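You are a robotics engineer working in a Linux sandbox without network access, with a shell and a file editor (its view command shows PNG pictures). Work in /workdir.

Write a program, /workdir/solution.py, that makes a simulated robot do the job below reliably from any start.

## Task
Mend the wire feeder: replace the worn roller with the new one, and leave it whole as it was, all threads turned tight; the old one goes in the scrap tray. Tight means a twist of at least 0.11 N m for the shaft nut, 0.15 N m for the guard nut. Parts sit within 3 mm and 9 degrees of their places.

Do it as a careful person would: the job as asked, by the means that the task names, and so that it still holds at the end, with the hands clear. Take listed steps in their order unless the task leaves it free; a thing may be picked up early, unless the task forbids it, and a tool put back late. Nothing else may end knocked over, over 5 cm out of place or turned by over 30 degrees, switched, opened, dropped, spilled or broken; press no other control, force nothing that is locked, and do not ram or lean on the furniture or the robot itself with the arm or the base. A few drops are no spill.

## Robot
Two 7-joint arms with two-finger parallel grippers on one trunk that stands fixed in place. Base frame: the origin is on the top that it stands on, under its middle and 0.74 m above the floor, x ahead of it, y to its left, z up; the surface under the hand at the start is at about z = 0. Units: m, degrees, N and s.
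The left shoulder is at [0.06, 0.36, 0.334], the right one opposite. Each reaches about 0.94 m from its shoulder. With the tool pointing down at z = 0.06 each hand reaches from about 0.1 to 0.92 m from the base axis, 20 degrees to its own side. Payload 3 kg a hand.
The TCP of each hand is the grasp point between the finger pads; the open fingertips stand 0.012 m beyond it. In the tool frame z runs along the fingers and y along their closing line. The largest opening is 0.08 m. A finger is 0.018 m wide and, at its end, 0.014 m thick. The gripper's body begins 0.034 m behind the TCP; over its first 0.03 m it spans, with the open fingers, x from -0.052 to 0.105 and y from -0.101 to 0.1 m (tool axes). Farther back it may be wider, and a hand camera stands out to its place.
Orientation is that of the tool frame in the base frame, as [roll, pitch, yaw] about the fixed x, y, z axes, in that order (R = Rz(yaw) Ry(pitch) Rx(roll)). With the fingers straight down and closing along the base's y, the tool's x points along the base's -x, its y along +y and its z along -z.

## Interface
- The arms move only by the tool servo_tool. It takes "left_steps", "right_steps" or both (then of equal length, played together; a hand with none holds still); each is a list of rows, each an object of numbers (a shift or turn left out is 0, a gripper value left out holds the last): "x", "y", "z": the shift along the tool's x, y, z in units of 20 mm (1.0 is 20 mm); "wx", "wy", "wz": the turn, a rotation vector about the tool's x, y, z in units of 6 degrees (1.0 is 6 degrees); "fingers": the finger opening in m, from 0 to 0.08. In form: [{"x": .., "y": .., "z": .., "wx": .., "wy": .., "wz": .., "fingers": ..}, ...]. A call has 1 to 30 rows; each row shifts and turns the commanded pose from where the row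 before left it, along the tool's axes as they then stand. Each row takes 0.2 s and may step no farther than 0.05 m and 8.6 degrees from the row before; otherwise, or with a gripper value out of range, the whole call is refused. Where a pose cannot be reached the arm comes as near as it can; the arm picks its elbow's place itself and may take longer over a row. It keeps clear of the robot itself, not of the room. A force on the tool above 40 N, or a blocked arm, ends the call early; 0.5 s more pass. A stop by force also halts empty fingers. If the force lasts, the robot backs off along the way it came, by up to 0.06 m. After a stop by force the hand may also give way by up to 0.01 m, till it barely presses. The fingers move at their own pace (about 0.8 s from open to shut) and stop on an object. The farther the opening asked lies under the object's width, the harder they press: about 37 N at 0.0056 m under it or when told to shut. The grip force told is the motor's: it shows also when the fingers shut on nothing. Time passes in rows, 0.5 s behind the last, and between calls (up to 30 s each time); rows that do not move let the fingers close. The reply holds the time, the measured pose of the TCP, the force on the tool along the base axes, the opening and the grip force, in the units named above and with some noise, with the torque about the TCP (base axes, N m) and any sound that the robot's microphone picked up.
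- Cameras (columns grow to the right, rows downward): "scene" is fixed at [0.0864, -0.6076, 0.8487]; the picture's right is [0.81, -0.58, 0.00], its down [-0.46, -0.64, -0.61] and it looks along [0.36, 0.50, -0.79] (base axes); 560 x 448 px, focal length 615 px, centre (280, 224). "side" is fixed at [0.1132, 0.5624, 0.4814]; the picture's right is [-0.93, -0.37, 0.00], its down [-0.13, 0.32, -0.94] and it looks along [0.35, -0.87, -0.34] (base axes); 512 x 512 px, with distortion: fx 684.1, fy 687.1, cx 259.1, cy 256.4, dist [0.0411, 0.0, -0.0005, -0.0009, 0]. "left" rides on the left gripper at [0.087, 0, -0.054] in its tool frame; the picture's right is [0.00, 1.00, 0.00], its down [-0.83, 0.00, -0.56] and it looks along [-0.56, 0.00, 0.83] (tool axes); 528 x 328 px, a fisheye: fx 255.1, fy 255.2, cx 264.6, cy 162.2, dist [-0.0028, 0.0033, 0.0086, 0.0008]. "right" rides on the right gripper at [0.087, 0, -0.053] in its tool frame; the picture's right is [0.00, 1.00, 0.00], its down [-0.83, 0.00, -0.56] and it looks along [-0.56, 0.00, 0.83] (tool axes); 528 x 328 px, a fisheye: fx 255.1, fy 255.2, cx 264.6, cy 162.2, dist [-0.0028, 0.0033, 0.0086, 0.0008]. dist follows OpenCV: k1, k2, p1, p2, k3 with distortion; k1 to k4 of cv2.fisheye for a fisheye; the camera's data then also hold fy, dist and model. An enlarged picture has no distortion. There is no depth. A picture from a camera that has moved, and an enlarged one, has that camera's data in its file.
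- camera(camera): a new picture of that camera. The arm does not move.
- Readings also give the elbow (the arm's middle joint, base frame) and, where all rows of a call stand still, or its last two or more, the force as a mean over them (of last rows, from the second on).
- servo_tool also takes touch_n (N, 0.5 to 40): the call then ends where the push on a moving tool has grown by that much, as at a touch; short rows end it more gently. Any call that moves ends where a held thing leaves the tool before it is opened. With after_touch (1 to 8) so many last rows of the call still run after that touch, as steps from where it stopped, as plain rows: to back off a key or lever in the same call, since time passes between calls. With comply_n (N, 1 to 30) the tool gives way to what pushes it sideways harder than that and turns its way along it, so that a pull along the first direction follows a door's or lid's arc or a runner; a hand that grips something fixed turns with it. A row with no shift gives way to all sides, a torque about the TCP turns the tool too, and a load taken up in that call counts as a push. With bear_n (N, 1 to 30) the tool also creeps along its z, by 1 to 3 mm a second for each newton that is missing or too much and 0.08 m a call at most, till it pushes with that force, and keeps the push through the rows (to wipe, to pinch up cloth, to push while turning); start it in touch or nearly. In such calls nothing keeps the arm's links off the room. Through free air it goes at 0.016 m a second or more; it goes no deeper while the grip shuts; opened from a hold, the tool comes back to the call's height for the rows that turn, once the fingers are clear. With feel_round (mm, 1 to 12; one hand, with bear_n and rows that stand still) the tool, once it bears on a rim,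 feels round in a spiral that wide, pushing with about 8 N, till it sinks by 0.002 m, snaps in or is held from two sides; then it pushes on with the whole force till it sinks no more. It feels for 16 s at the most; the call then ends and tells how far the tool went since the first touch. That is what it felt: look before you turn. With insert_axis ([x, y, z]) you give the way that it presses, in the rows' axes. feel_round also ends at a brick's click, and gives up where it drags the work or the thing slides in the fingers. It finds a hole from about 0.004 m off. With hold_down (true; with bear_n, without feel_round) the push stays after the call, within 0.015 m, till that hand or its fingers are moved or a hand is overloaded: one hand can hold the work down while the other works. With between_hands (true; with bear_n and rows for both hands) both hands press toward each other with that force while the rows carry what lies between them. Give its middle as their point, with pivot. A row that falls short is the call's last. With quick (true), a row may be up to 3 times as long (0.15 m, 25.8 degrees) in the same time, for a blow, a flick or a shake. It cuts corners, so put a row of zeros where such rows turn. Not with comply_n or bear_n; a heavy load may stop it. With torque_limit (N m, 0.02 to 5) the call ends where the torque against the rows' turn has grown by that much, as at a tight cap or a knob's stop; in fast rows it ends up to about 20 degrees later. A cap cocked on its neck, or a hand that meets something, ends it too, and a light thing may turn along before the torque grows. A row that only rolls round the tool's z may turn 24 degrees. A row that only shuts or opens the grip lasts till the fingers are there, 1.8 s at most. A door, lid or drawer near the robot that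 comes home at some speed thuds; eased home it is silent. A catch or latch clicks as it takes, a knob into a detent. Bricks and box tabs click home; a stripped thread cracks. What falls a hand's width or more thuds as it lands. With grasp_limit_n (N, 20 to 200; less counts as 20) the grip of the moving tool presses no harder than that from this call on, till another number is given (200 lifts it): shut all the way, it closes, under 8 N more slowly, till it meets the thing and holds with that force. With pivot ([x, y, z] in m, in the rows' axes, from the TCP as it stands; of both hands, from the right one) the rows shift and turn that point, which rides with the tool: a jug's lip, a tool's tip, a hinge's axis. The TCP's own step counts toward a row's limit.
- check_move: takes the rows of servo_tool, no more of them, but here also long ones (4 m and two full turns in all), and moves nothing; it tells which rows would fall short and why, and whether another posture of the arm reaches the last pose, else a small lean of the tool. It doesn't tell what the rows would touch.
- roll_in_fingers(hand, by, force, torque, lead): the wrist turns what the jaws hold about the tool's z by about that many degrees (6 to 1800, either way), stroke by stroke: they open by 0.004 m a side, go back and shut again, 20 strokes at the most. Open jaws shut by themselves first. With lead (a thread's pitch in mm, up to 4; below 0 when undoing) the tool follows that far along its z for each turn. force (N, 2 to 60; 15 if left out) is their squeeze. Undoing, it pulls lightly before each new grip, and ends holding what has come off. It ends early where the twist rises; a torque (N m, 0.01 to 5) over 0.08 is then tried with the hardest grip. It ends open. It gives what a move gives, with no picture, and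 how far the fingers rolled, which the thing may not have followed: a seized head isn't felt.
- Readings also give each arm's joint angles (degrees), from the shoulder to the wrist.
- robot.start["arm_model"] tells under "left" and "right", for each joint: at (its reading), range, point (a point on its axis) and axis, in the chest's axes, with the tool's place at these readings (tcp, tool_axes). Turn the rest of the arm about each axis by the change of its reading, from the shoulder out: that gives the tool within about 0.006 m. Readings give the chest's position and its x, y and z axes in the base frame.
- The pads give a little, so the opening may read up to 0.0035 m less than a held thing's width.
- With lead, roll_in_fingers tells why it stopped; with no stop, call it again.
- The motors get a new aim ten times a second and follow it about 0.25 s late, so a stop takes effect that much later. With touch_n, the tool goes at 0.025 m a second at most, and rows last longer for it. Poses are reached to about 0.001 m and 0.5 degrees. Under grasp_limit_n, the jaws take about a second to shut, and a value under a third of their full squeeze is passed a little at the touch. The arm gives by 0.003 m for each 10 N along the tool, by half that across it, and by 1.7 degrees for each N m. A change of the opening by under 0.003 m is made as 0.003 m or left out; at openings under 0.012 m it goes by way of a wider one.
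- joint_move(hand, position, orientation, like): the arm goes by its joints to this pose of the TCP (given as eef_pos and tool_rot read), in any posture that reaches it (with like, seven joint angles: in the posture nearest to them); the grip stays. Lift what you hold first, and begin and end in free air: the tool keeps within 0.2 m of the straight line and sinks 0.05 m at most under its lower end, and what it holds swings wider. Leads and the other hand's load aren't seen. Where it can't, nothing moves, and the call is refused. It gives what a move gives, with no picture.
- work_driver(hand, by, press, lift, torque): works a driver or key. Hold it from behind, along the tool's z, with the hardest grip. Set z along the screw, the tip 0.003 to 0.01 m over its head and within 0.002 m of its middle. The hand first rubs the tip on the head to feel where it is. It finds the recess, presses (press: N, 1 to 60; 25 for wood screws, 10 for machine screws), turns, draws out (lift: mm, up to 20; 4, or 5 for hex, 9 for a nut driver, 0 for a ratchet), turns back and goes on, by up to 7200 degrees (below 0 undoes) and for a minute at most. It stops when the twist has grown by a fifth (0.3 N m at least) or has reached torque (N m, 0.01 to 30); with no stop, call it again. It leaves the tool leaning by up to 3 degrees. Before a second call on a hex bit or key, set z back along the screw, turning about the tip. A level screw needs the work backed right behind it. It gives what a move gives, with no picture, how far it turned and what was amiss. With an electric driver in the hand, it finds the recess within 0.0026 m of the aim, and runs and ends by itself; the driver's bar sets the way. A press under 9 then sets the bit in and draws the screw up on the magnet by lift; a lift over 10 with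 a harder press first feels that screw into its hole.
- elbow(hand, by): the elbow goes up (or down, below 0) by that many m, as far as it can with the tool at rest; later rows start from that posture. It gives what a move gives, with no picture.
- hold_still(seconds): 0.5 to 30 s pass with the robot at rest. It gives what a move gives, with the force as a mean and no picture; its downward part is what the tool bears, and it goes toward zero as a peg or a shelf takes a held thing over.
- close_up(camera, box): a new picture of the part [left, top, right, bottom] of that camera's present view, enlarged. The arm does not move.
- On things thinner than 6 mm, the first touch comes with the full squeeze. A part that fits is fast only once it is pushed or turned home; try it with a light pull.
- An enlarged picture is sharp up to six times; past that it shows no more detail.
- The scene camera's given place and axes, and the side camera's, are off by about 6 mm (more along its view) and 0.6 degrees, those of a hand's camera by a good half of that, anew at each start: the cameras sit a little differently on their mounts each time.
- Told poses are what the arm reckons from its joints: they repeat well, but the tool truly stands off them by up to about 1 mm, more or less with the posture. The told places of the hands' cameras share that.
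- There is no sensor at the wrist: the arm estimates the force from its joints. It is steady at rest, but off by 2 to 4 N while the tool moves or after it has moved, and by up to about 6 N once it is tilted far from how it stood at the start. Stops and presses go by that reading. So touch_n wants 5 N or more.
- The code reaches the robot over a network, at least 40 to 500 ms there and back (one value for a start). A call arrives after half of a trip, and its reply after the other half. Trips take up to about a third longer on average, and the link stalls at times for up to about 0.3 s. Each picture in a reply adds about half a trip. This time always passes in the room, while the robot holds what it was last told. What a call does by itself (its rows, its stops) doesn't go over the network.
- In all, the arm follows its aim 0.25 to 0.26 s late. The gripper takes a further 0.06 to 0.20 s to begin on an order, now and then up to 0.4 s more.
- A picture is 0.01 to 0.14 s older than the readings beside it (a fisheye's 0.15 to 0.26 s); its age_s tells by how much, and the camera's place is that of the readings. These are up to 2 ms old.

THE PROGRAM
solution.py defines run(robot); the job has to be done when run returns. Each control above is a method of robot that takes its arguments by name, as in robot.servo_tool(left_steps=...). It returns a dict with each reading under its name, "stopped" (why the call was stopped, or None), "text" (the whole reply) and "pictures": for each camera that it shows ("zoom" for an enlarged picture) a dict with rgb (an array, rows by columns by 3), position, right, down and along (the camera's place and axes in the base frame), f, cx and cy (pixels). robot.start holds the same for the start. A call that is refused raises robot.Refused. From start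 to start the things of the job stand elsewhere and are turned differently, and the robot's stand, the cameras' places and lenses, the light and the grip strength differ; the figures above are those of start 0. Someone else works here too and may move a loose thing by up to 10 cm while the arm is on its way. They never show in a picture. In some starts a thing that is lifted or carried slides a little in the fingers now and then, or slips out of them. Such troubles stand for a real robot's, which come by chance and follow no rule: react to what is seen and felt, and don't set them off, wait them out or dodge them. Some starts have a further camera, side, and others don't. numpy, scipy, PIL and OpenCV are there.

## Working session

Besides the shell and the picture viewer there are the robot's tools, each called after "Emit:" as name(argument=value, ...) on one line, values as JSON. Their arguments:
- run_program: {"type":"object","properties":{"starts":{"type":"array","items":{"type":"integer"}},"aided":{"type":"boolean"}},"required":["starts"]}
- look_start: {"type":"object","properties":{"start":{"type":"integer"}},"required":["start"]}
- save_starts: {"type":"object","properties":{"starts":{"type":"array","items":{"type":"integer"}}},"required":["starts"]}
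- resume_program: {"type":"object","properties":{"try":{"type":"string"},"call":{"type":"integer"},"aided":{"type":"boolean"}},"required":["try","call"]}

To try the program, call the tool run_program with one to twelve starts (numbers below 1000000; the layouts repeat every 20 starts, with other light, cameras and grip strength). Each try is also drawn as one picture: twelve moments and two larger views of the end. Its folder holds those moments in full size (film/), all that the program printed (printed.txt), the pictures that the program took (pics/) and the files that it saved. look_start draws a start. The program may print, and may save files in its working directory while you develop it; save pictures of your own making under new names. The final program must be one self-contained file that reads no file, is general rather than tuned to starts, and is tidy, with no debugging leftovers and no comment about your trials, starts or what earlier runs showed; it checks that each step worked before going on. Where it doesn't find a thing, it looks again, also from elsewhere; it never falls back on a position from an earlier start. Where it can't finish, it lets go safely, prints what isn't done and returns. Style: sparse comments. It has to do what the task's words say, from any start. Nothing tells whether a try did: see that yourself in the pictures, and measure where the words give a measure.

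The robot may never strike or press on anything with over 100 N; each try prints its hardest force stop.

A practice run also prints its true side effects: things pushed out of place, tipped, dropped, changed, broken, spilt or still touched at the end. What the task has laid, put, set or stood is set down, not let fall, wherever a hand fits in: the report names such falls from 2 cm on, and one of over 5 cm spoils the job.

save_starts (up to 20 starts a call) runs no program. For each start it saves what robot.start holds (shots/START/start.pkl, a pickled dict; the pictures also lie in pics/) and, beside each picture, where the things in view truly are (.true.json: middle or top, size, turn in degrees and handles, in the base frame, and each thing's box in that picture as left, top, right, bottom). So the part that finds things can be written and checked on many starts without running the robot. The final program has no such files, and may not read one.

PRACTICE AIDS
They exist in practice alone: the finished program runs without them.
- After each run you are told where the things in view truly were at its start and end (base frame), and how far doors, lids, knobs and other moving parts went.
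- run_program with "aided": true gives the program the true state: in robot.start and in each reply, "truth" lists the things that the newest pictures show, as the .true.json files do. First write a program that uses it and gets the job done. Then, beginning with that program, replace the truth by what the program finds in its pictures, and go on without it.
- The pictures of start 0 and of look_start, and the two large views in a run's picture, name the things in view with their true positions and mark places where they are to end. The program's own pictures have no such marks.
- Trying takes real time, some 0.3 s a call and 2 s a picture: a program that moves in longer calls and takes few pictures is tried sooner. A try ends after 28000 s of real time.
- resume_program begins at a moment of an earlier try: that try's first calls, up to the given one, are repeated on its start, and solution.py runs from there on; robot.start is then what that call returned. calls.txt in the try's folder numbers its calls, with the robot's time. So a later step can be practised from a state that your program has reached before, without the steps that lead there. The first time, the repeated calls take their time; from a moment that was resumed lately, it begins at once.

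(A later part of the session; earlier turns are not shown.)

View /workdir/m1.png

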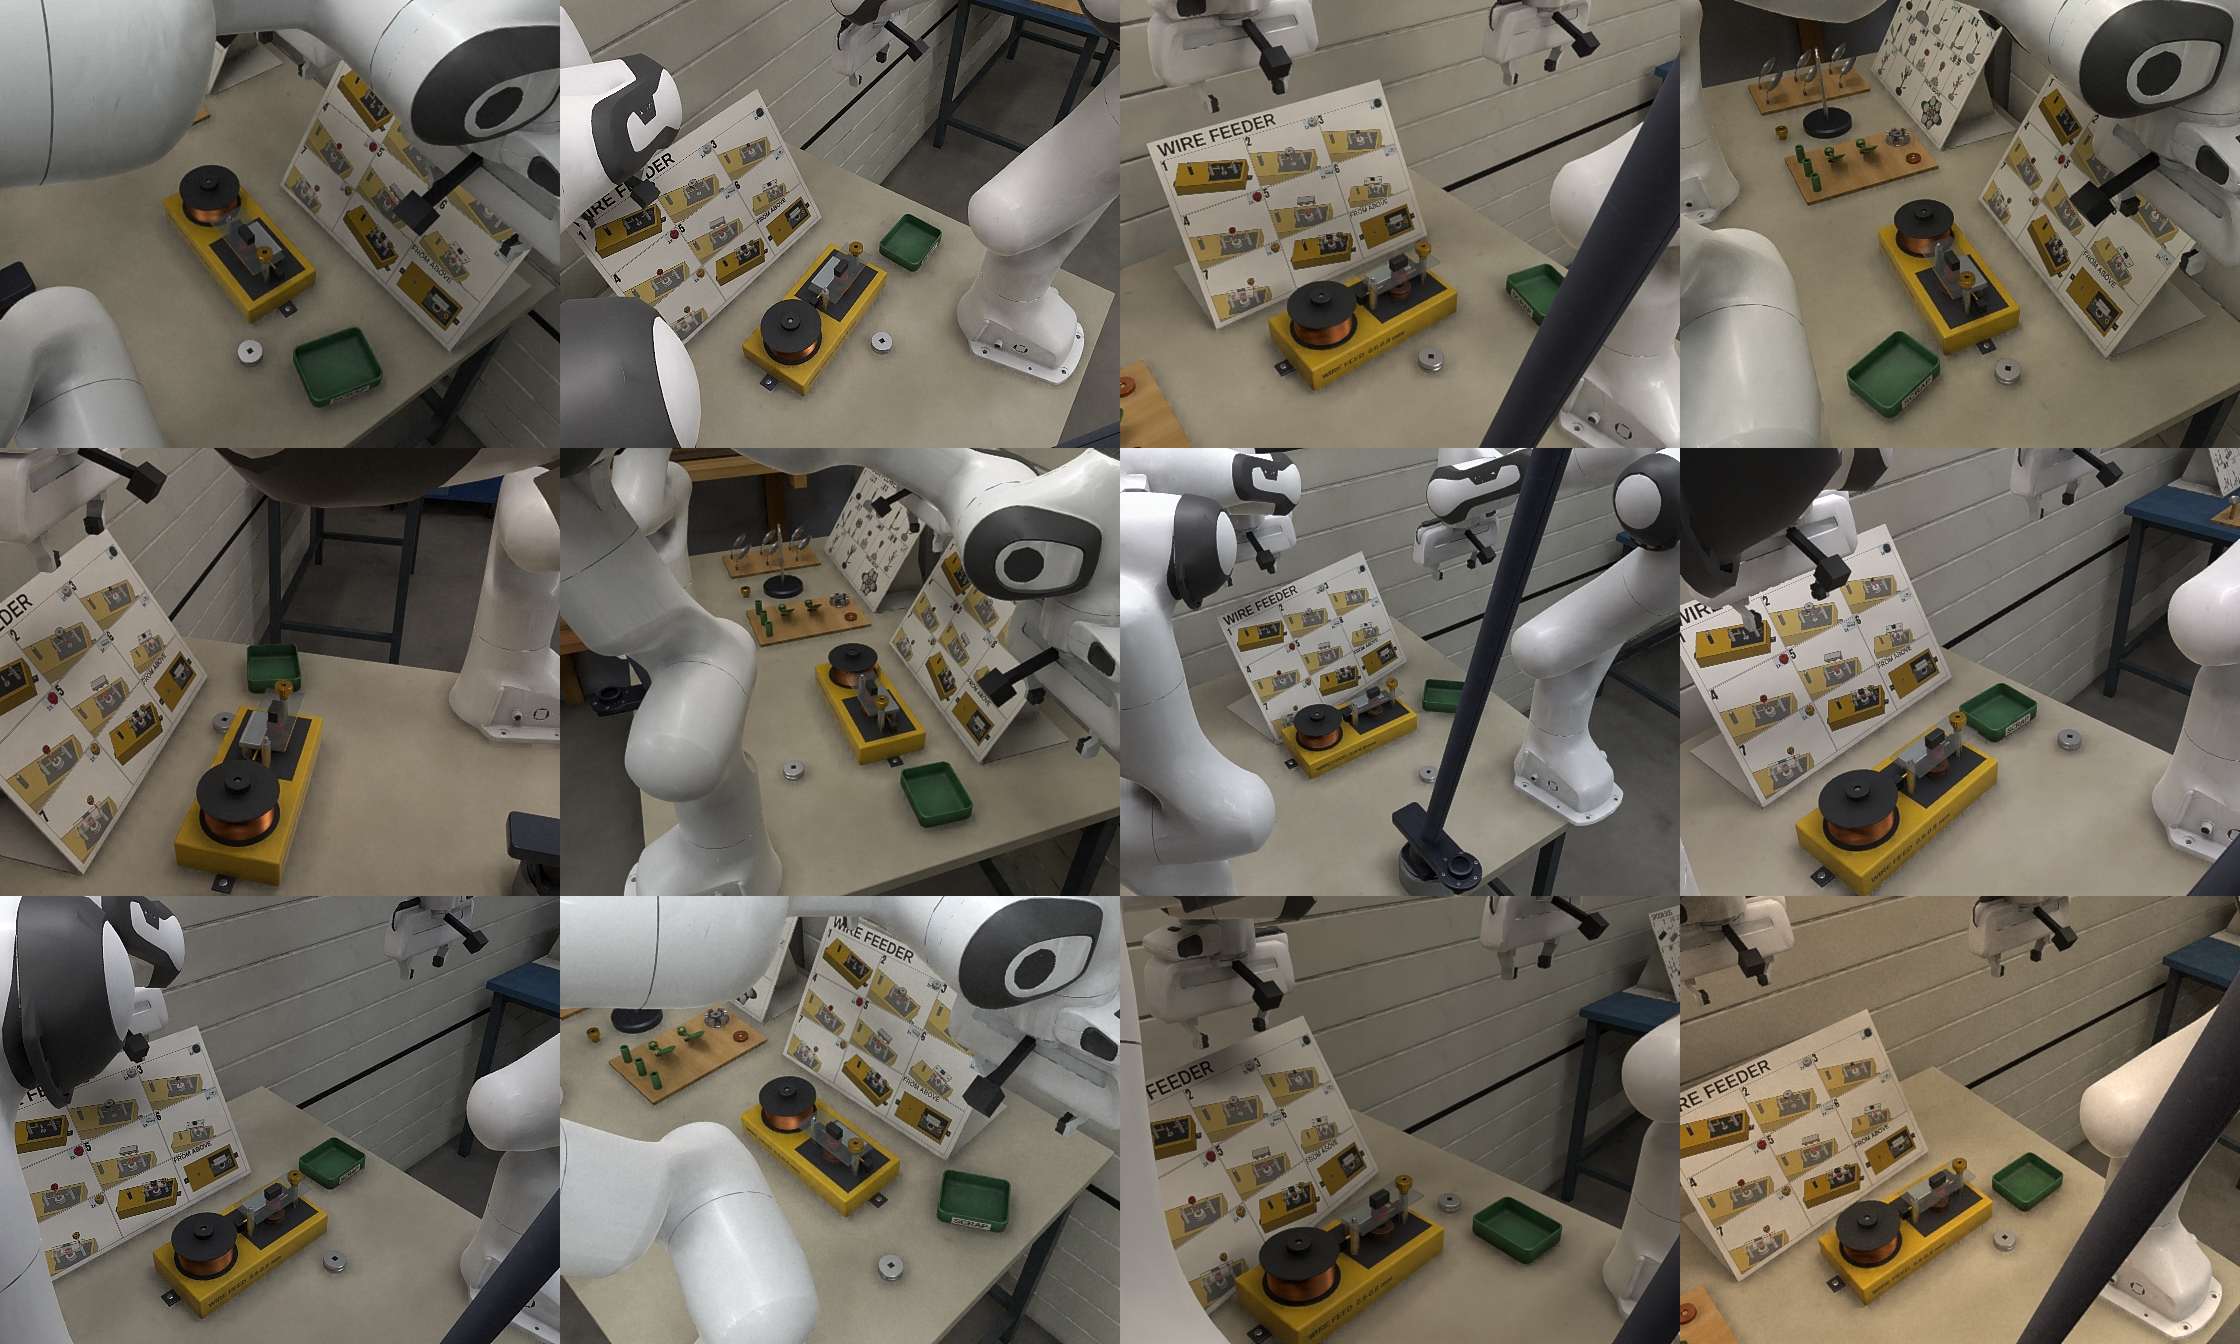

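```bash
cd /workdir; mkdir -p dev; cat > dev/lib.py <<'E'
import numpy as np, cv2, pickle, time
from scipy.spatial.transform import Rotation as Rot

def rot_of(rpy): return Rot.from_euler('xyz', rpy, degrees=True).as_matrix()
DOWN = np.diag([-1.0, 1.0, -1.0])
def Rz(a): return Rot.from_euler('z', a, degrees=True).as_matrix()
def Ry(a): return Rot.from_euler('y', a, degrees=True).as_matrix()
def Rx(a): return Rot.from_euler('x', a, degrees=True).as_matrix()
def down(yaw=0.0, pitch=0.0): return Rz(yaw) @ Ry(pitch) @ DOWN

class Arm:
    def __init__(s, robot, side):
        s.robot, s.side = robot, side
        s.take(robot.start)
    def take(s, r):
        s.r = r
        s.p = np.array(r[s.side+'_eef_pos'], float)
        s.R = rot_of(r[s.side+'_tool_rot'])
        s.F = np.array(r[s.side+'_ft_force'], float)
        s.T = np.array(r[s.side+'_wrist_torque'], float)
        s.w = r[s.side+'_grip_width']
        s.g = r[s.side+'_grasp_force']
        s.q = np.array(r[s.side+'_joint angles'], float)
        return r
    def rows(s, p0, R0, p1, R1, step=0.04, turn=8.0):
        rv = Rot.from_matrix(R0.T @ R1).as_rotvec()
        d = np.asarray(p1) - p0
        n = int(max(1, np.ceil(np.linalg.norm(d)/step), np.ceil(np.degrees(np.linalg.norm(rv))/turn)))
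        out = []
        for i in range(n):
            Ri = R0 @ Rot.from_rotvec(rv*i/n).as_matrix()
            t = Ri.T @ d / n / 0.02
            w = np.degrees(rv)/n/6
            out.append(dict(x=t[0], y=t[1], z=t[2], wx=w[0], wy=w[1], wz=w[2]))
        return [{k: float(v) for k, v in r.items()} for r in out]
    def servo(s, rows, **kw):
        return s.take(s.robot.servo_tool(**{s.side+'_steps': rows}, **kw))
    def go(s, p, R=None, step=0.04, turn=8.0, fingers=None, **kw):
        R = s.R if R is None else R
        rows = s.rows(s.p, s.R, np.asarray(p, float), R, step, turn)
        if fingers is not None: rows[0]['fingers'] = fingers
        for i in range(0, len(rows), 30):
            r = s.servo(rows[i:i+30], **kw)
            if r['stopped']: break
        return r
    def show(s, tag=''):
        print(tag, 't', s.r['time'], 'p', s.p.round(4), 'rpy', s.r[s.side+'_tool_rot'], 'F', s.F, 'T', s.T, 'w', s.w, 'g', s.g, 'q', s.q, 'stop', s.r['stopped'])
E
cat > dev/e1.py <<'E'
def run(robot):
    R = Arm(robot,'right'); L = Arm(robot,'left')
    r = L.go([0.40,0.30,0.40]); L.show()
    print(r['text']); print(r.keys(), r['pictures'].keys())
    R.take(r)
    R.go([0.42,-0.2,0.33], down(0,-20)); R.show()
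    r = robot.camera(camera='right')
    print(r['text']); print(r.keys())
    R.go([0.44,-0.2,0.22], down(0,-25)); R.show()
    r = robot.camera(camera='right')
    for bx in [[100,0,430,230]]:
        r = robot.close_up(camera='right', box=bx)
    print(r['text']); print({k:v for k,v in r['pictures']['zoom'].items() if k!='rgb'}, r['pictures']['zoom']['rgb'].shape)
    R.go([0.368,-0.14,0.22], down(0,0)); R.show()
    r = robot.camera(camera='right')
    r = robot.close_up(camera='right', box=[164,0,364,160])
    for bx in [[0,140,130,270],[100,140,230,270],[0,250,130,380],[100,250,230,380],[30,330,160,460],[220,290,340,410]]:
        robot.close_up(camera='side', box=bx)
E
cat dev/lib.py dev/e1.py > solution.py
```

```text
(no output)
```

Emit:
run_program(starts=[0], aided=true)

```text
start 0: the program ran to its end; ended at 12 s after 15 calls; force stops 0; side effects: none; picture: runs/002_start0/film.png
truly, at the start (base frame, m): new roller middle [0.288, -0.252, 0.008], turned 86.0 degrees; shaft collar middle [0.368, -0.13, 0.069], turned -90.0 degrees; pressure yoke middle [0.395, -0.13, 0.06], turned -90.0 degrees; roller guard middle [0.368, -0.13, 0.106], turned -90.0 degrees; shaft nut middle [0.368, -0.13, 0.082], turned -90.0 degrees; guard nut middle [0.368, -0.178, 0.109], turned -90.0 degrees; worn roller middle [0.368, -0.13, 0.057], turned -90.0 degrees; scrap top [0.377, -0.346, 0.004], turned -15.0 degrees; spool nut middle [0.38, 0.0, 0.098], turned -90.0 degrees; wire spool middle [0.38, 0.0, 0.068], turned -90.0 degrees; feeder leaflet middle [0.623, -0.209, 0.133], turned -88.0 degrees; scrap tray middle [0.377, -0.346, 0.015], turned -15.0 degrees
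truly, at the end (base frame, m): new roller middle [0.288, -0.252, 0.008], turned 86.0 degrees; shaft collar middle [0.368, -0.13, 0.069], turned -90.0 degrees; pressure yoke middle [0.395, -0.13, 0.06], turned -90.0 degrees; roller guard middle [0.368, -0.13, 0.106], turned -90.0 degrees; shaft nut middle [0.368, -0.13, 0.082], turned -90.0 degrees; guard nut middle [0.368, -0.178, 0.109], turned -90.0 degrees; worn roller middle [0.368, -0.13, 0.057], turned -90.0 degrees; scrap top [0.377, -0.346, 0.004], turned -15.0 degrees; spool nut middle [0.38, 0.0, 0.098], turned -90.0 degrees; wire spool middle [0.38, 0.0, 0.068], turned -90.0 degrees; feeder leaflet middle [0.623, -0.209, 0.133], turned -88.0 degrees; scrap tray middle [0.377, -0.346, 0.015], turned -15.0 degrees; spoon leaf middle [0.395, 0.332, 0.034], turned -90.0 degrees; spoon leaf middle [0.325, 0.332, 0.034], turned -90.0 degrees; centre disc middle [0.475, 0.27, 0.014], turned 90.0 degrees; petal holder middle [0.475, 0.355, 0.019], turned -90.0 degrees
 t 2.7 p [0.3992 0.2993 0.3996] rpy [-179.8, 0.1, 179.8] F [ 0.4 -1.5  0.4] T [ 0.19 -0.21  0.23] w 0.08 g 0.1 q [ -7.2 -40.5  13.9 144.7   9.5  75.    0.9] stop None
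time: 2.7
left_eef_pos: [0.3992, 0.2993, 0.3996]
left_tool_rot: [-179.8, 0.1, 179.8]
left_ft_force: [0.4, -1.5, 0.4]
left_wrist_torque: [0.19, -0.21, 0.23]
left_grip_width: 0.08
left_grasp_force: 0.1
left_joint angles: [-7.2, -40.5, 13.9, 144.7, 9.5, 75.0, 0.9]
left_elbow: [-0.081, 0.3221, 0.6259]
right_eef_pos: [0.4501, -0.4226, 0.3951]
right_tool_rot: [-180.0, -0.1, -179.9]
right_ft_force: [1.1, 0.6, 0.1]
right_wrist_torque: [-0.03, 0.15, -0.06]
right_grip_width: 0.08
right_grasp_force: 0.0
right_joint angles: [-7.7, -29.3, -1.2, 138.4, -0.7, 70.9, -8.6]
right_elbow: [-0.022, -0.3511, 0.6501]
left joints allow a turn about the tool's z of: [280.0, -170.0]
chest position: [0.0, 0.0001, 0.3341]
chest axes: [[1.0, 0.0001, 0.0], [-0.0001, 1.0, 0.0], [0.0, 0.0, 1.0]]
dict_keys(['stopped', 'text', 'time', 'left_eef_pos', 'left_tool_rot', 'left_ft_force', 'left_wrist_torque', 'left_grip_width', 'left_grasp_force', 'left_joint angles', 'left_elbow', 'right_eef_pos', 'right_tool_rot', 'right_ft_force', 'right_wrist_torque', 'right_grip_width', 'right_grasp_force', 'right_joint angles', 'right_elbow', "left joints allow a turn about the tool's z of", 'chest position', 'chest axes', 'truth', 'pictures']) dict_keys([])
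 t 4.6 p [ 0.4196 -0.2002  0.3303] rpy [-179.4, 20.0, 179.9] F [ 3.4 -0.4  0.9] T [-0.11  0.02  0.08] w 0.08 g 0.1 q [  4.2 -39.2  23.3 159.    8.8  39.9  19.3] stop None
taken
dict_keys(['stopped', 'text', 'taken', 'truth', 'pictures'])
 t 6.3 p [ 0.4405 -0.1992  0.2195] rpy [179.6, 24.9, 179.8] F [2.2 0.4 1.3] T [-0.19  0.2   0.01] w 0.08 g 0.0 q [ -6.4 -21.2  35.  166.4   2.9   9.   26.4] stop None
1.15 times; it has an f, cx and cy of its own
{'position': array([ 0.3399, -0.1989,  0.231 ]), 'right': array([0.0014, 1.    , 0.0066]), 'down': array([ 0.5125, -0.0063,  0.8587]), 'along': array([ 0.8587,  0.0022, -0.5125]), 'f': 292.3, 'cx': 262.9, 'cy': 346.9, 'age_s': 0.182} (528, 528, 3)
 t 8.7 p [ 0.3674 -0.1396  0.2199] rpy [-180.0, 0.3, -179.7] F [ 1.8 -1.2  0.1] T [0.09 0.1  0.02] w 0.08 g 0.1 q [  8.8 -21.7  28.7 157.5  15.   42.5  24.4] stop None
```

```bash
cd /workdir; ls runs/002_start0 runs/002_start0/*; cat runs/002_start0/calls.txt
```

```text
runs/002_start0/calls.txt
runs/002_start0/film.png
runs/002_start0/printed.txt
runs/002_start0/solution.py

runs/002_start0:
calls.txt
film
film.png
pics
printed.txt
solution.py

runs/002_start0/film:
00_0s.png
01_0s.png
02_6s.png
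03_6s.png
04_6s.png
05_6s.png
06_11s.png
07_11s.png
08_11s.png
09_11s.png
10_12s.png
11_12s.png

runs/002_start0/pics:
000_left.json
000_left.png
000_right.json
000_right.png
000_scene.json
000_scene.png
000_side.json
000_side.png
003_right.json
003_right.png
006_right.json
006_right.png
007_zoom.json
007_zoom.png
009_right.json
009_right.png
010_zoom.json
010_zoom.png
011_zoom.json
011_zoom.png
012_zoom.json
012_zoom.png
013_zoom.json
013_zoom.png
014_zoom.json
014_zoom.png
015_zoom.json
015_zoom.png
016_zoom.json
016_zoom.png
1 2.7 s servo_tool
2 4.6 s servo_tool
3 4.8 s camera
4 6.3 s servo_tool
5 6.5 s camera
6 6.9 s close_up
7 8.7 s servo_tool
8 8.9 s camera
9 9.2 s close_up
10 9.6 s close_up
11 9.9 s close_up
12 10.3 s close_up
13 10.7 s close_up
14 11.0 s close_up
15 11.3 s close_up
```

```bash
cd /workdir; cat > dev/mont.py <<'E'
import sys
from PIL import Image, ImageDraw
def mont(files,out,cols=3,scale=1.0):
    ims=[Image.open(f).convert('RGB') for f in files]
    ims=[i.resize((int(i.width*scale),int(i.height*scale)),Image.LANCZOS) for i in ims]
    w=max(i.width for i in ims);h=max(i.height for i in ims)
    rows=(len(ims)+cols-1)//cols
    W=Image.new('RGB',(w*cols,h*rows))
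    for k,(i,f) in enumerate(zip(ims,files)):
        W.paste(i,(w*(k%cols),h*(k//cols)))
        ImageDraw.Draw(W).text((w*(k%cols)+3,h*(k//cols)+3),'/'.join(f.split('/')[-3:]).replace('/pics',''),fill=(0,255,255))
    W.save(out)
if __name__=='__main__':
    mont(sys.argv[4:],sys.argv[1],int(sys.argv[2]),float(sys.argv[3]))
E
P=runs/002_start0/pics; python3 dev/mont.py m1.png 3 1 $P/003_right.png $P/006_right.png $P/009_right.png $P/007_zoom.png $P/010_zoom.png $P/016_zoom.png;  python3 dev/mont.py m2.png 3 1.2 $P/01[1-5]_zoom.png
```

```text
(no output)
```

View /workdir/m1.png

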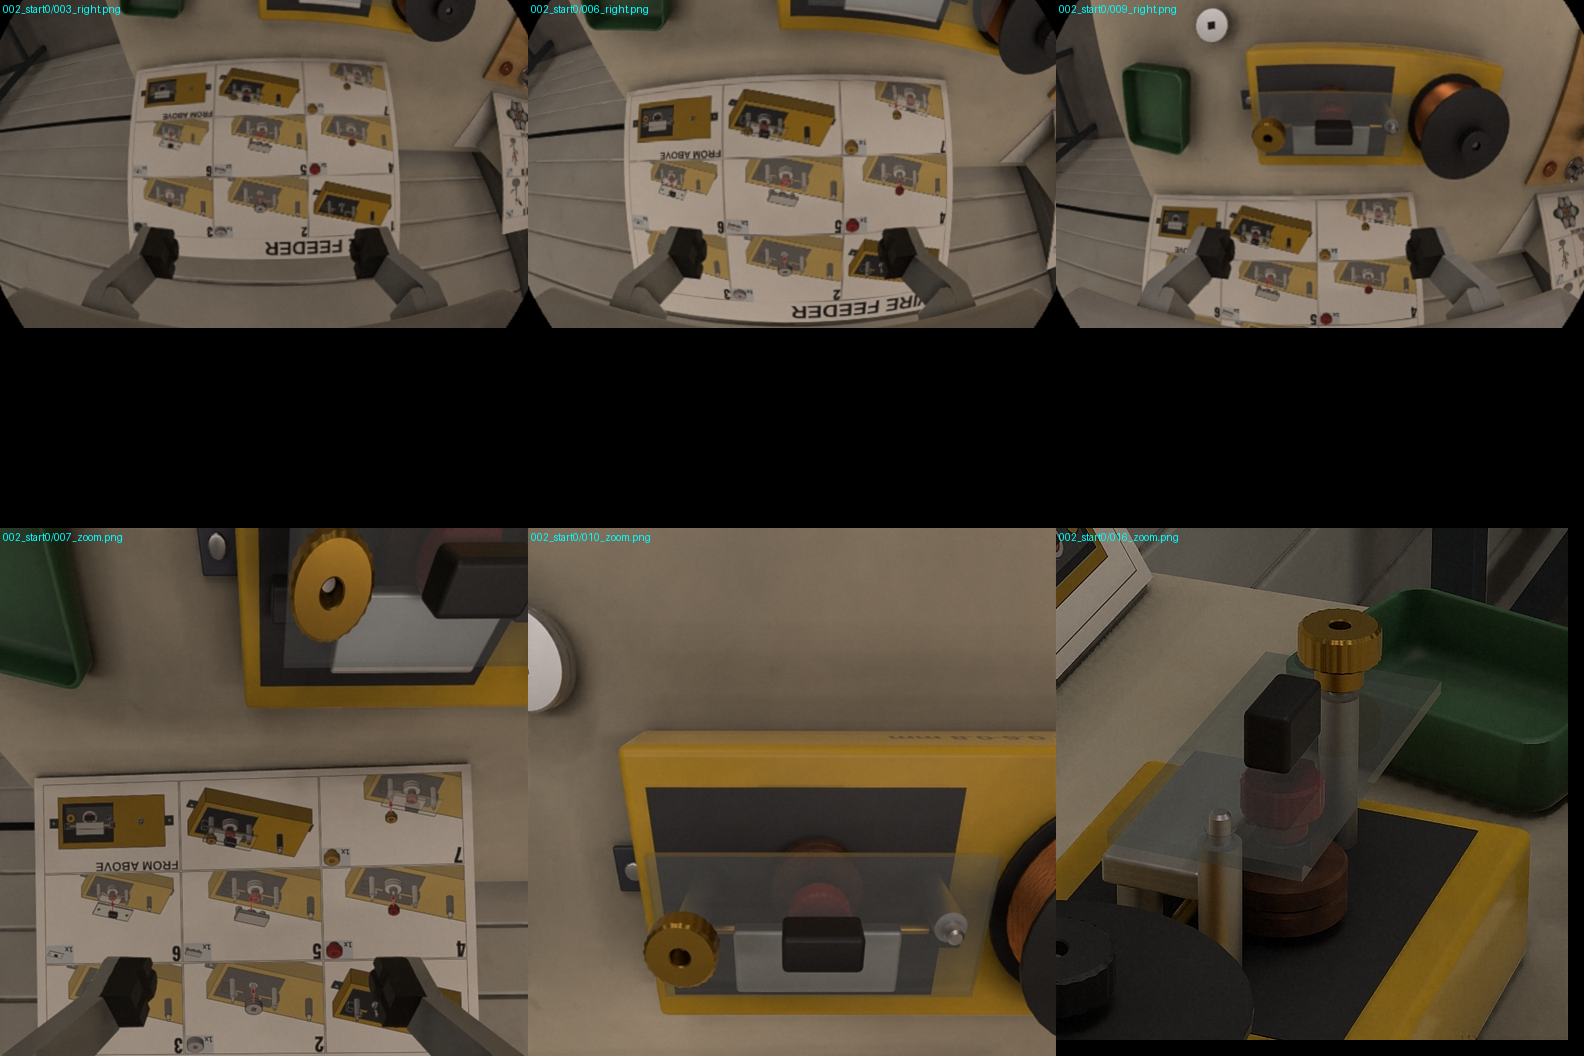

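View /workdir/m2.png

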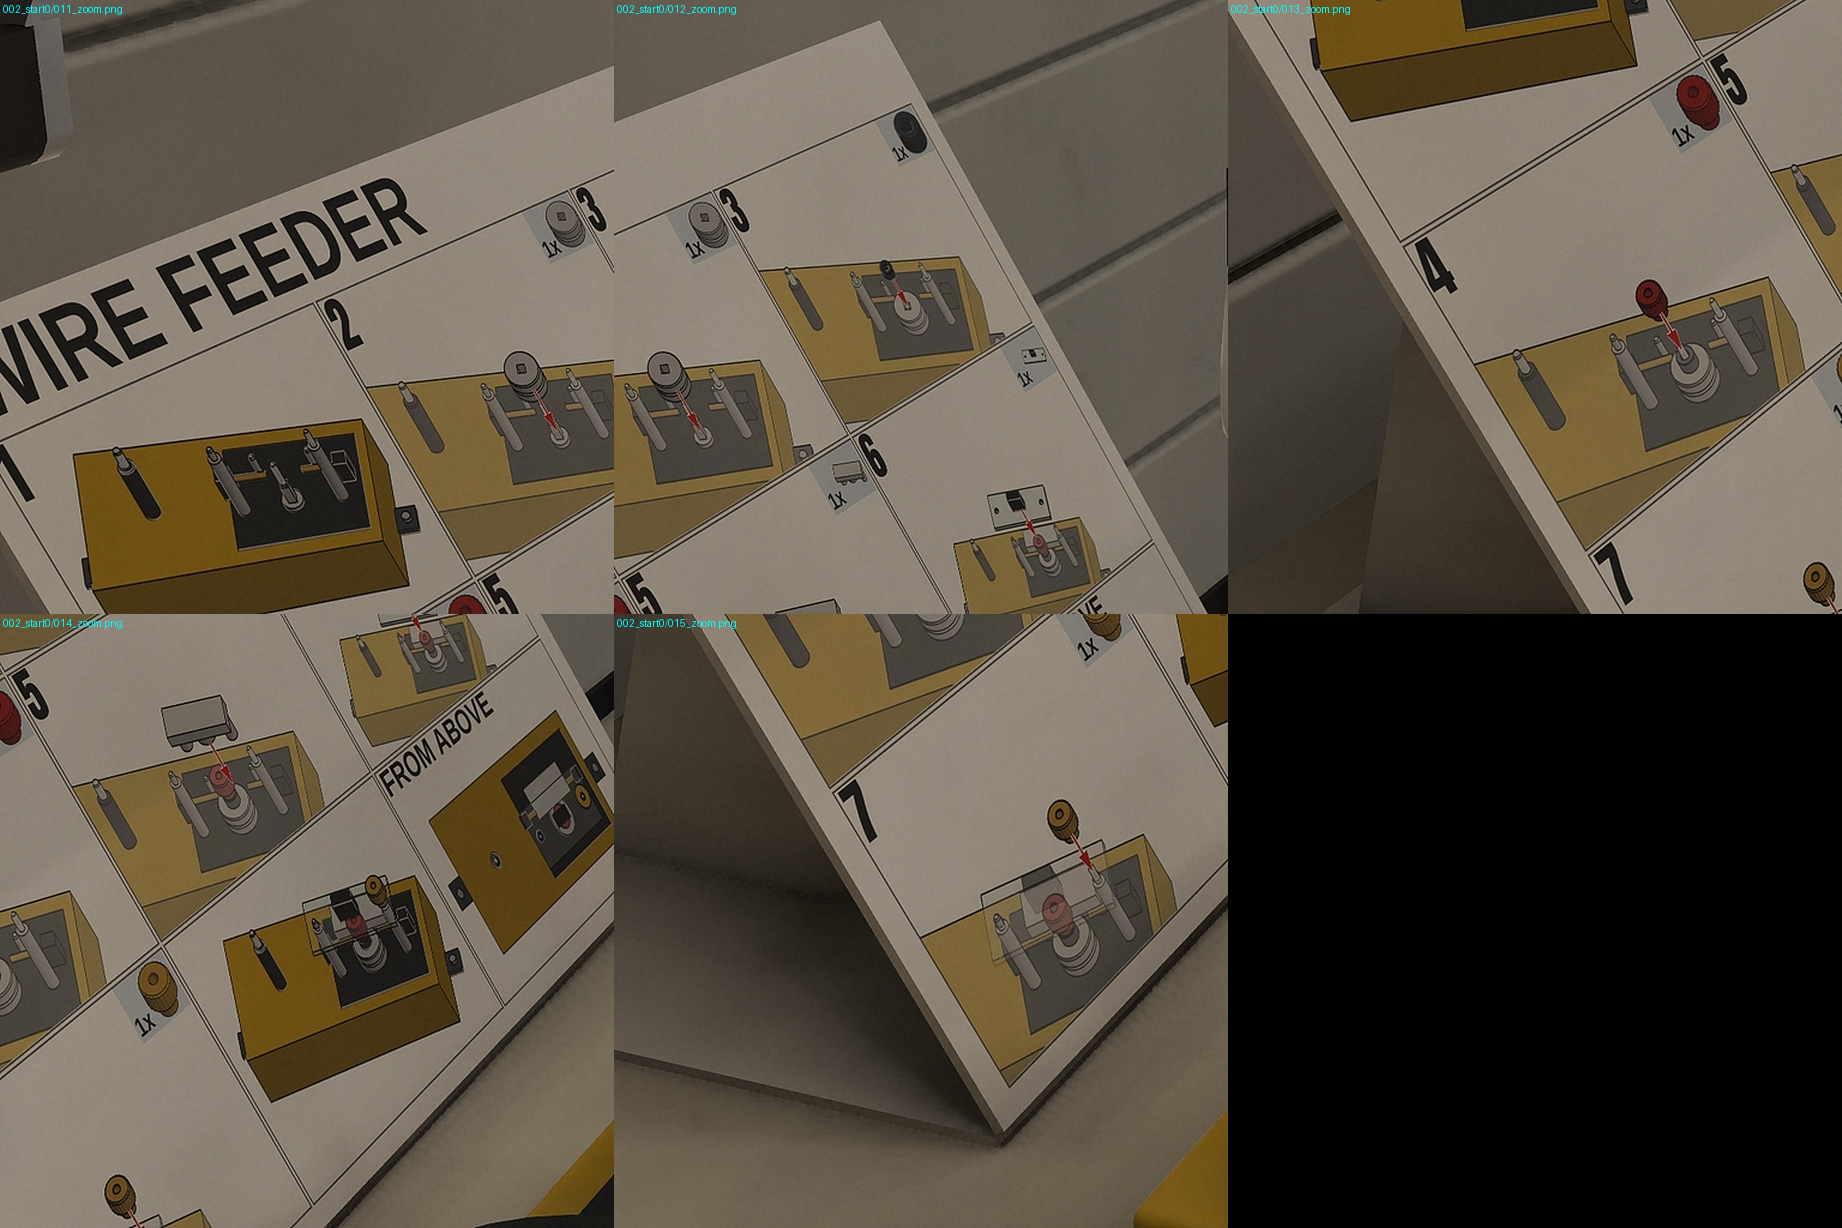

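```bash
cd /workdir; cat >> dev/lib.py <<'E'

CAM_T = np.array([0.087, 0, -0.0535])
CAM_A = np.array([-0.5613, 0, 0.8276])
def project(pic, P):
    d = np.atleast_2d(P) - pic['position']
    x, y, z = d @ pic['right'], d @ pic['down'], d @ pic['along']
    if pic.get('model') == 'fisheye':
        r = np.hypot(x, y); th = np.arctan2(r, z); k = pic['dist']
        td = th*(1+k[0]*th**2+k[1]*th**4+k[2]*th**6+k[3]*th**8)
        s = td/np.maximum(r, 1e-9)
        return np.c_[pic['cx']+pic['f']*x*s, pic['cy']+pic['fy']*y*s]
    return np.c_[pic['cx']+pic['f']*x/z, pic['cy']+pic.get('fy',pic['f'])*y/z]
def view_pose(P, R, dist):
    return np.asarray(P) - R @ CAM_A*dist - R @ CAM_T
def zoom_at(robot, cam, pic, P, half):
    u, v = project(pic, np.asarray(P))[0]
    return robot.close_up(camera=cam, box=[float(u-half), float(v-half), float(u+half), float(v+half)])['pictures']['zoom']
E
cat > dev/e1.py <<'E'
def run(robot):
    R = Arm(robot,'right'); L = Arm(robot,'left')
    r = L.go([0.40,0.30,0.40]); R.take(r)
    R.go([0.44,-0.2,0.25], down(0,-25)); R.show()
    pic = robot.camera(camera='right')['pictures']['right']
    R.go([0.44,-0.2,0.22], down(0,-25)); R.show()
    pic = robot.camera(camera='right')['pictures']['right']
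    for u,v in [(360,255),(258,255),(368,180),(258,180),(250,118),(145,115)]:
        robot.close_up(camera='right', box=[u-44,v-44,u+44,v+44])
    C=np.array([0.375,-0.13,0.075])
    for yaw,pitch,dist in [(0,-25,0.22),(0,33,0.2),(60,-15,0.22),(110,-10,0.22),(-60,-10,0.22),(-100,0,0.22)]:
        Rr=down(yaw,pitch); p=view_pose(C,Rr,dist)
        print(p)
        R.go([R.p[0],R.p[1],0.27]); R.go([p[0],p[1],0.27],Rr)
        R.go(p,Rr); R.show()
        pic = robot.camera(camera='right')['pictures']['right']
        z=zoom_at(robot,'right',pic,C,75)
        print(z['f'])
E
cat dev/lib.py dev/e1.py > solution.py; python3 -c "
import solution as s, numpy as np
C=np.array([0.375,-0.13,0.075])
for yaw,pitch,dist in [(0,-25,0.22),(0,33,0.2),(60,-15,0.22),(110,-10,0.22),(-60,-10,0.22),(-100,0,0.22)]:
    print(s.view_pose(C,s.down(yaw,pitch),dist))
"
```

```text
[ 0.28759558 -0.13        0.17610615]
[ 0.41482565 -0.13        0.18270546]
[ 0.34074017 -0.18933976  0.18974774]
[ 0.39492541 -0.1847446   0.19528298]
[ 0.34587101 -0.0795471   0.19528298]
[ 0.38133573 -0.0940683   0.203572  ]
```

Emit:
run_program(starts=[0], aided=true)

```text
start 0: the program ran to its end; ended at 44 s after 41 calls; force stops 0; side effects: none; picture: runs/003_start0/film.png
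truly, at the start (base frame, m): new roller middle [0.288, -0.252, 0.008], turned 86.0 degrees; shaft collar middle [0.368, -0.13, 0.069], turned -90.0 degrees; pressure yoke middle [0.395, -0.13, 0.06], turned -90.0 degrees; roller guard middle [0.368, -0.13, 0.106], turned -90.0 degrees; shaft nut middle [0.368, -0.13, 0.082], turned -90.0 degrees; guard nut middle [0.368, -0.178, 0.109], turned -90.0 degrees; worn roller middle [0.368, -0.13, 0.057], turned -90.0 degrees; scrap top [0.377, -0.346, 0.004], turned -15.0 degrees; spool nut middle [0.38, 0.0, 0.098], turned -90.0 degrees; wire spool middle [0.38, 0.0, 0.068], turned -90.0 degrees; feeder leaflet middle [0.623, -0.209, 0.133], turned -88.0 degrees; scrap tray middle [0.377, -0.346, 0.015], turned -15.0 degrees
truly, at the end (base frame, m): new roller middle [0.288, -0.252, 0.008], turned 86.0 degrees; shaft collar middle [0.368, -0.13, 0.069], turned -90.0 degrees; pressure yoke middle [0.395, -0.13, 0.06], turned -90.0 degrees; roller guard middle [0.368, -0.13, 0.106], turned -90.0 degrees; shaft nut middle [0.368, -0.13, 0.082], turned -90.0 degrees; guard nut middle [0.368, -0.178, 0.109], turned -90.0 degrees; worn roller middle [0.368, -0.13, 0.057], turned -90.0 degrees; scrap top [0.377, -0.346, 0.004], turned -15.0 degrees; spool nut middle [0.38, 0.0, 0.098], turned -90.0 degrees; wire spool middle [0.38, 0.0, 0.068], turned -90.0 degrees; feeder leaflet middle [0.623, -0.209, 0.133], turned -88.0 degrees; scrap tray middle [0.377, -0.346, 0.015], turned -15.0 degrees; spoon leaf middle [0.395, 0.332, 0.034], turned -90.0 degrees; spoon leaf middle [0.325, 0.332, 0.034], turned -90.0 degrees; centre disc middle [0.475, 0.27, 0.014], turned 90.0 degrees; petal holder middle [0.475, 0.355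, 0.019], turned -90.0 degrees
 t 4.8 p [ 0.4398 -0.1996  0.2503] rpy [-179.8, 25.1, -179.9] F [ 2.6 -0.6  1.2] T [-0.01  0.15 -0.03] w 0.08 g 0.0 q [ -1.2 -26.6  29.7 165.4   3.9  15.8  24.8] stop None
 t 6.1 p [ 0.4399 -0.2003  0.2198] rpy [-179.9, 25.1, -179.9] F [3.5 0.2 1.6] T [-0.05  0.21 -0.04] w 0.08 g 0.1 q [ -6.2 -21.4  34.3 166.6   0.9   9.   27.6] stop None
[ 0.28759558 -0.13        0.17610615]
 t 12.8 p [ 0.2874 -0.1297  0.177 ] rpy [179.8, 24.8, 179.7] F [ 3.8 -0.6  0.5] T [0.06 0.19 0.02] w 0.08 g 0.0 q [  1.  -52.   79.6 173.3  66.9  29.2  15.4] stop None
845.3
[ 0.41482565 -0.13        0.18270546]
 t 18.6 p [ 0.4148 -0.129   0.1821] rpy [-179.8, -33.1, -179.9] F [-0.8  0.1  2.3] T [-0.21 -0.14  0.12] w 0.08 g 0.0 q [-33.2  18.   61.5 129.9   0.4  70.5  30.8] stop None
844.6
[ 0.34074017 -0.18933976  0.18974774]
 t 24.6 p [ 0.3407 -0.1901  0.1904] rpy [179.9, 15.0, -120.2] F [2.6 1.  0.9] T [-0.26  0.03  0.15] w 0.08 g 0.1 q [ -1.9 -34.6  42.1 171.8  57.5  34.  -70.9] stop None
845.3
[ 0.39492541 -0.1847446   0.19528298]
 t 29.7 p [ 0.3945 -0.1852  0.1956] rpy [-180.0, 10.1, -69.9] F [1.2 0.6 1.3] T [-0.21  0.09  0.15] w 0.08 g 0.0 q [  -3.4  -17.9   30.4  158.3   30.2   40.3 -108. ] stop None
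845.3
[ 0.34587101 -0.0795471   0.19528298]
 t 37.8 p [ 0.346  -0.0793  0.1949] rpy [179.8, 10.0, 120.0] F [ 1.8 -0.3  1.6] T [ 0.01  0.25 -0.03] w 0.08 g 0.0 q [-31.6 -60.5  82.1 148.3  57.6  64.6  66. ] stop None
844.6
[ 0.38133573 -0.0940683   0.203572  ]
 t 42.7 p [ 0.3818 -0.0941  0.2032] rpy [180.0, 0.2, 80.2] F [1.9 0.6 0.5] T [-0.16  0.22  0.13] w 0.08 g 0.1 q [-41.9 -61.   80.3 145.7  65.2  71.6  93.7] stop None
845.3
```

```bash
cd /workdir; P=runs/003_start0/pics; ls $P/*zoom.png; Z=($(ls $P/*zoom.png)); python3 - <<'E'
import glob,sys
sys.path.insert(0,'dev')
from PIL import Image
from mont import mont
Z=sorted(glob.glob('runs/003_start0/pics/*zoom.png'))
mont(Z[:6],'m1.png',3,1.25)
Image.open('m1.png').rotate(180).save('m1.png')
mont(Z[6:],'m2.png',3,1.25)
E
```

```text
runs/003_start0/pics/007_zoom.png
runs/003_start0/pics/008_zoom.png
runs/003_start0/pics/009_zoom.png
runs/003_start0/pics/010_zoom.png
runs/003_start0/pics/011_zoom.png
runs/003_start0/pics/012_zoom.png
runs/003_start0/pics/018_zoom.png
runs/003_start0/pics/024_zoom.png
runs/003_start0/pics/030_zoom.png
runs/003_start0/pics/036_zoom.png
runs/003_start0/pics/042_zoom.png
runs/003_start0/pics/048_zoom.png
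```

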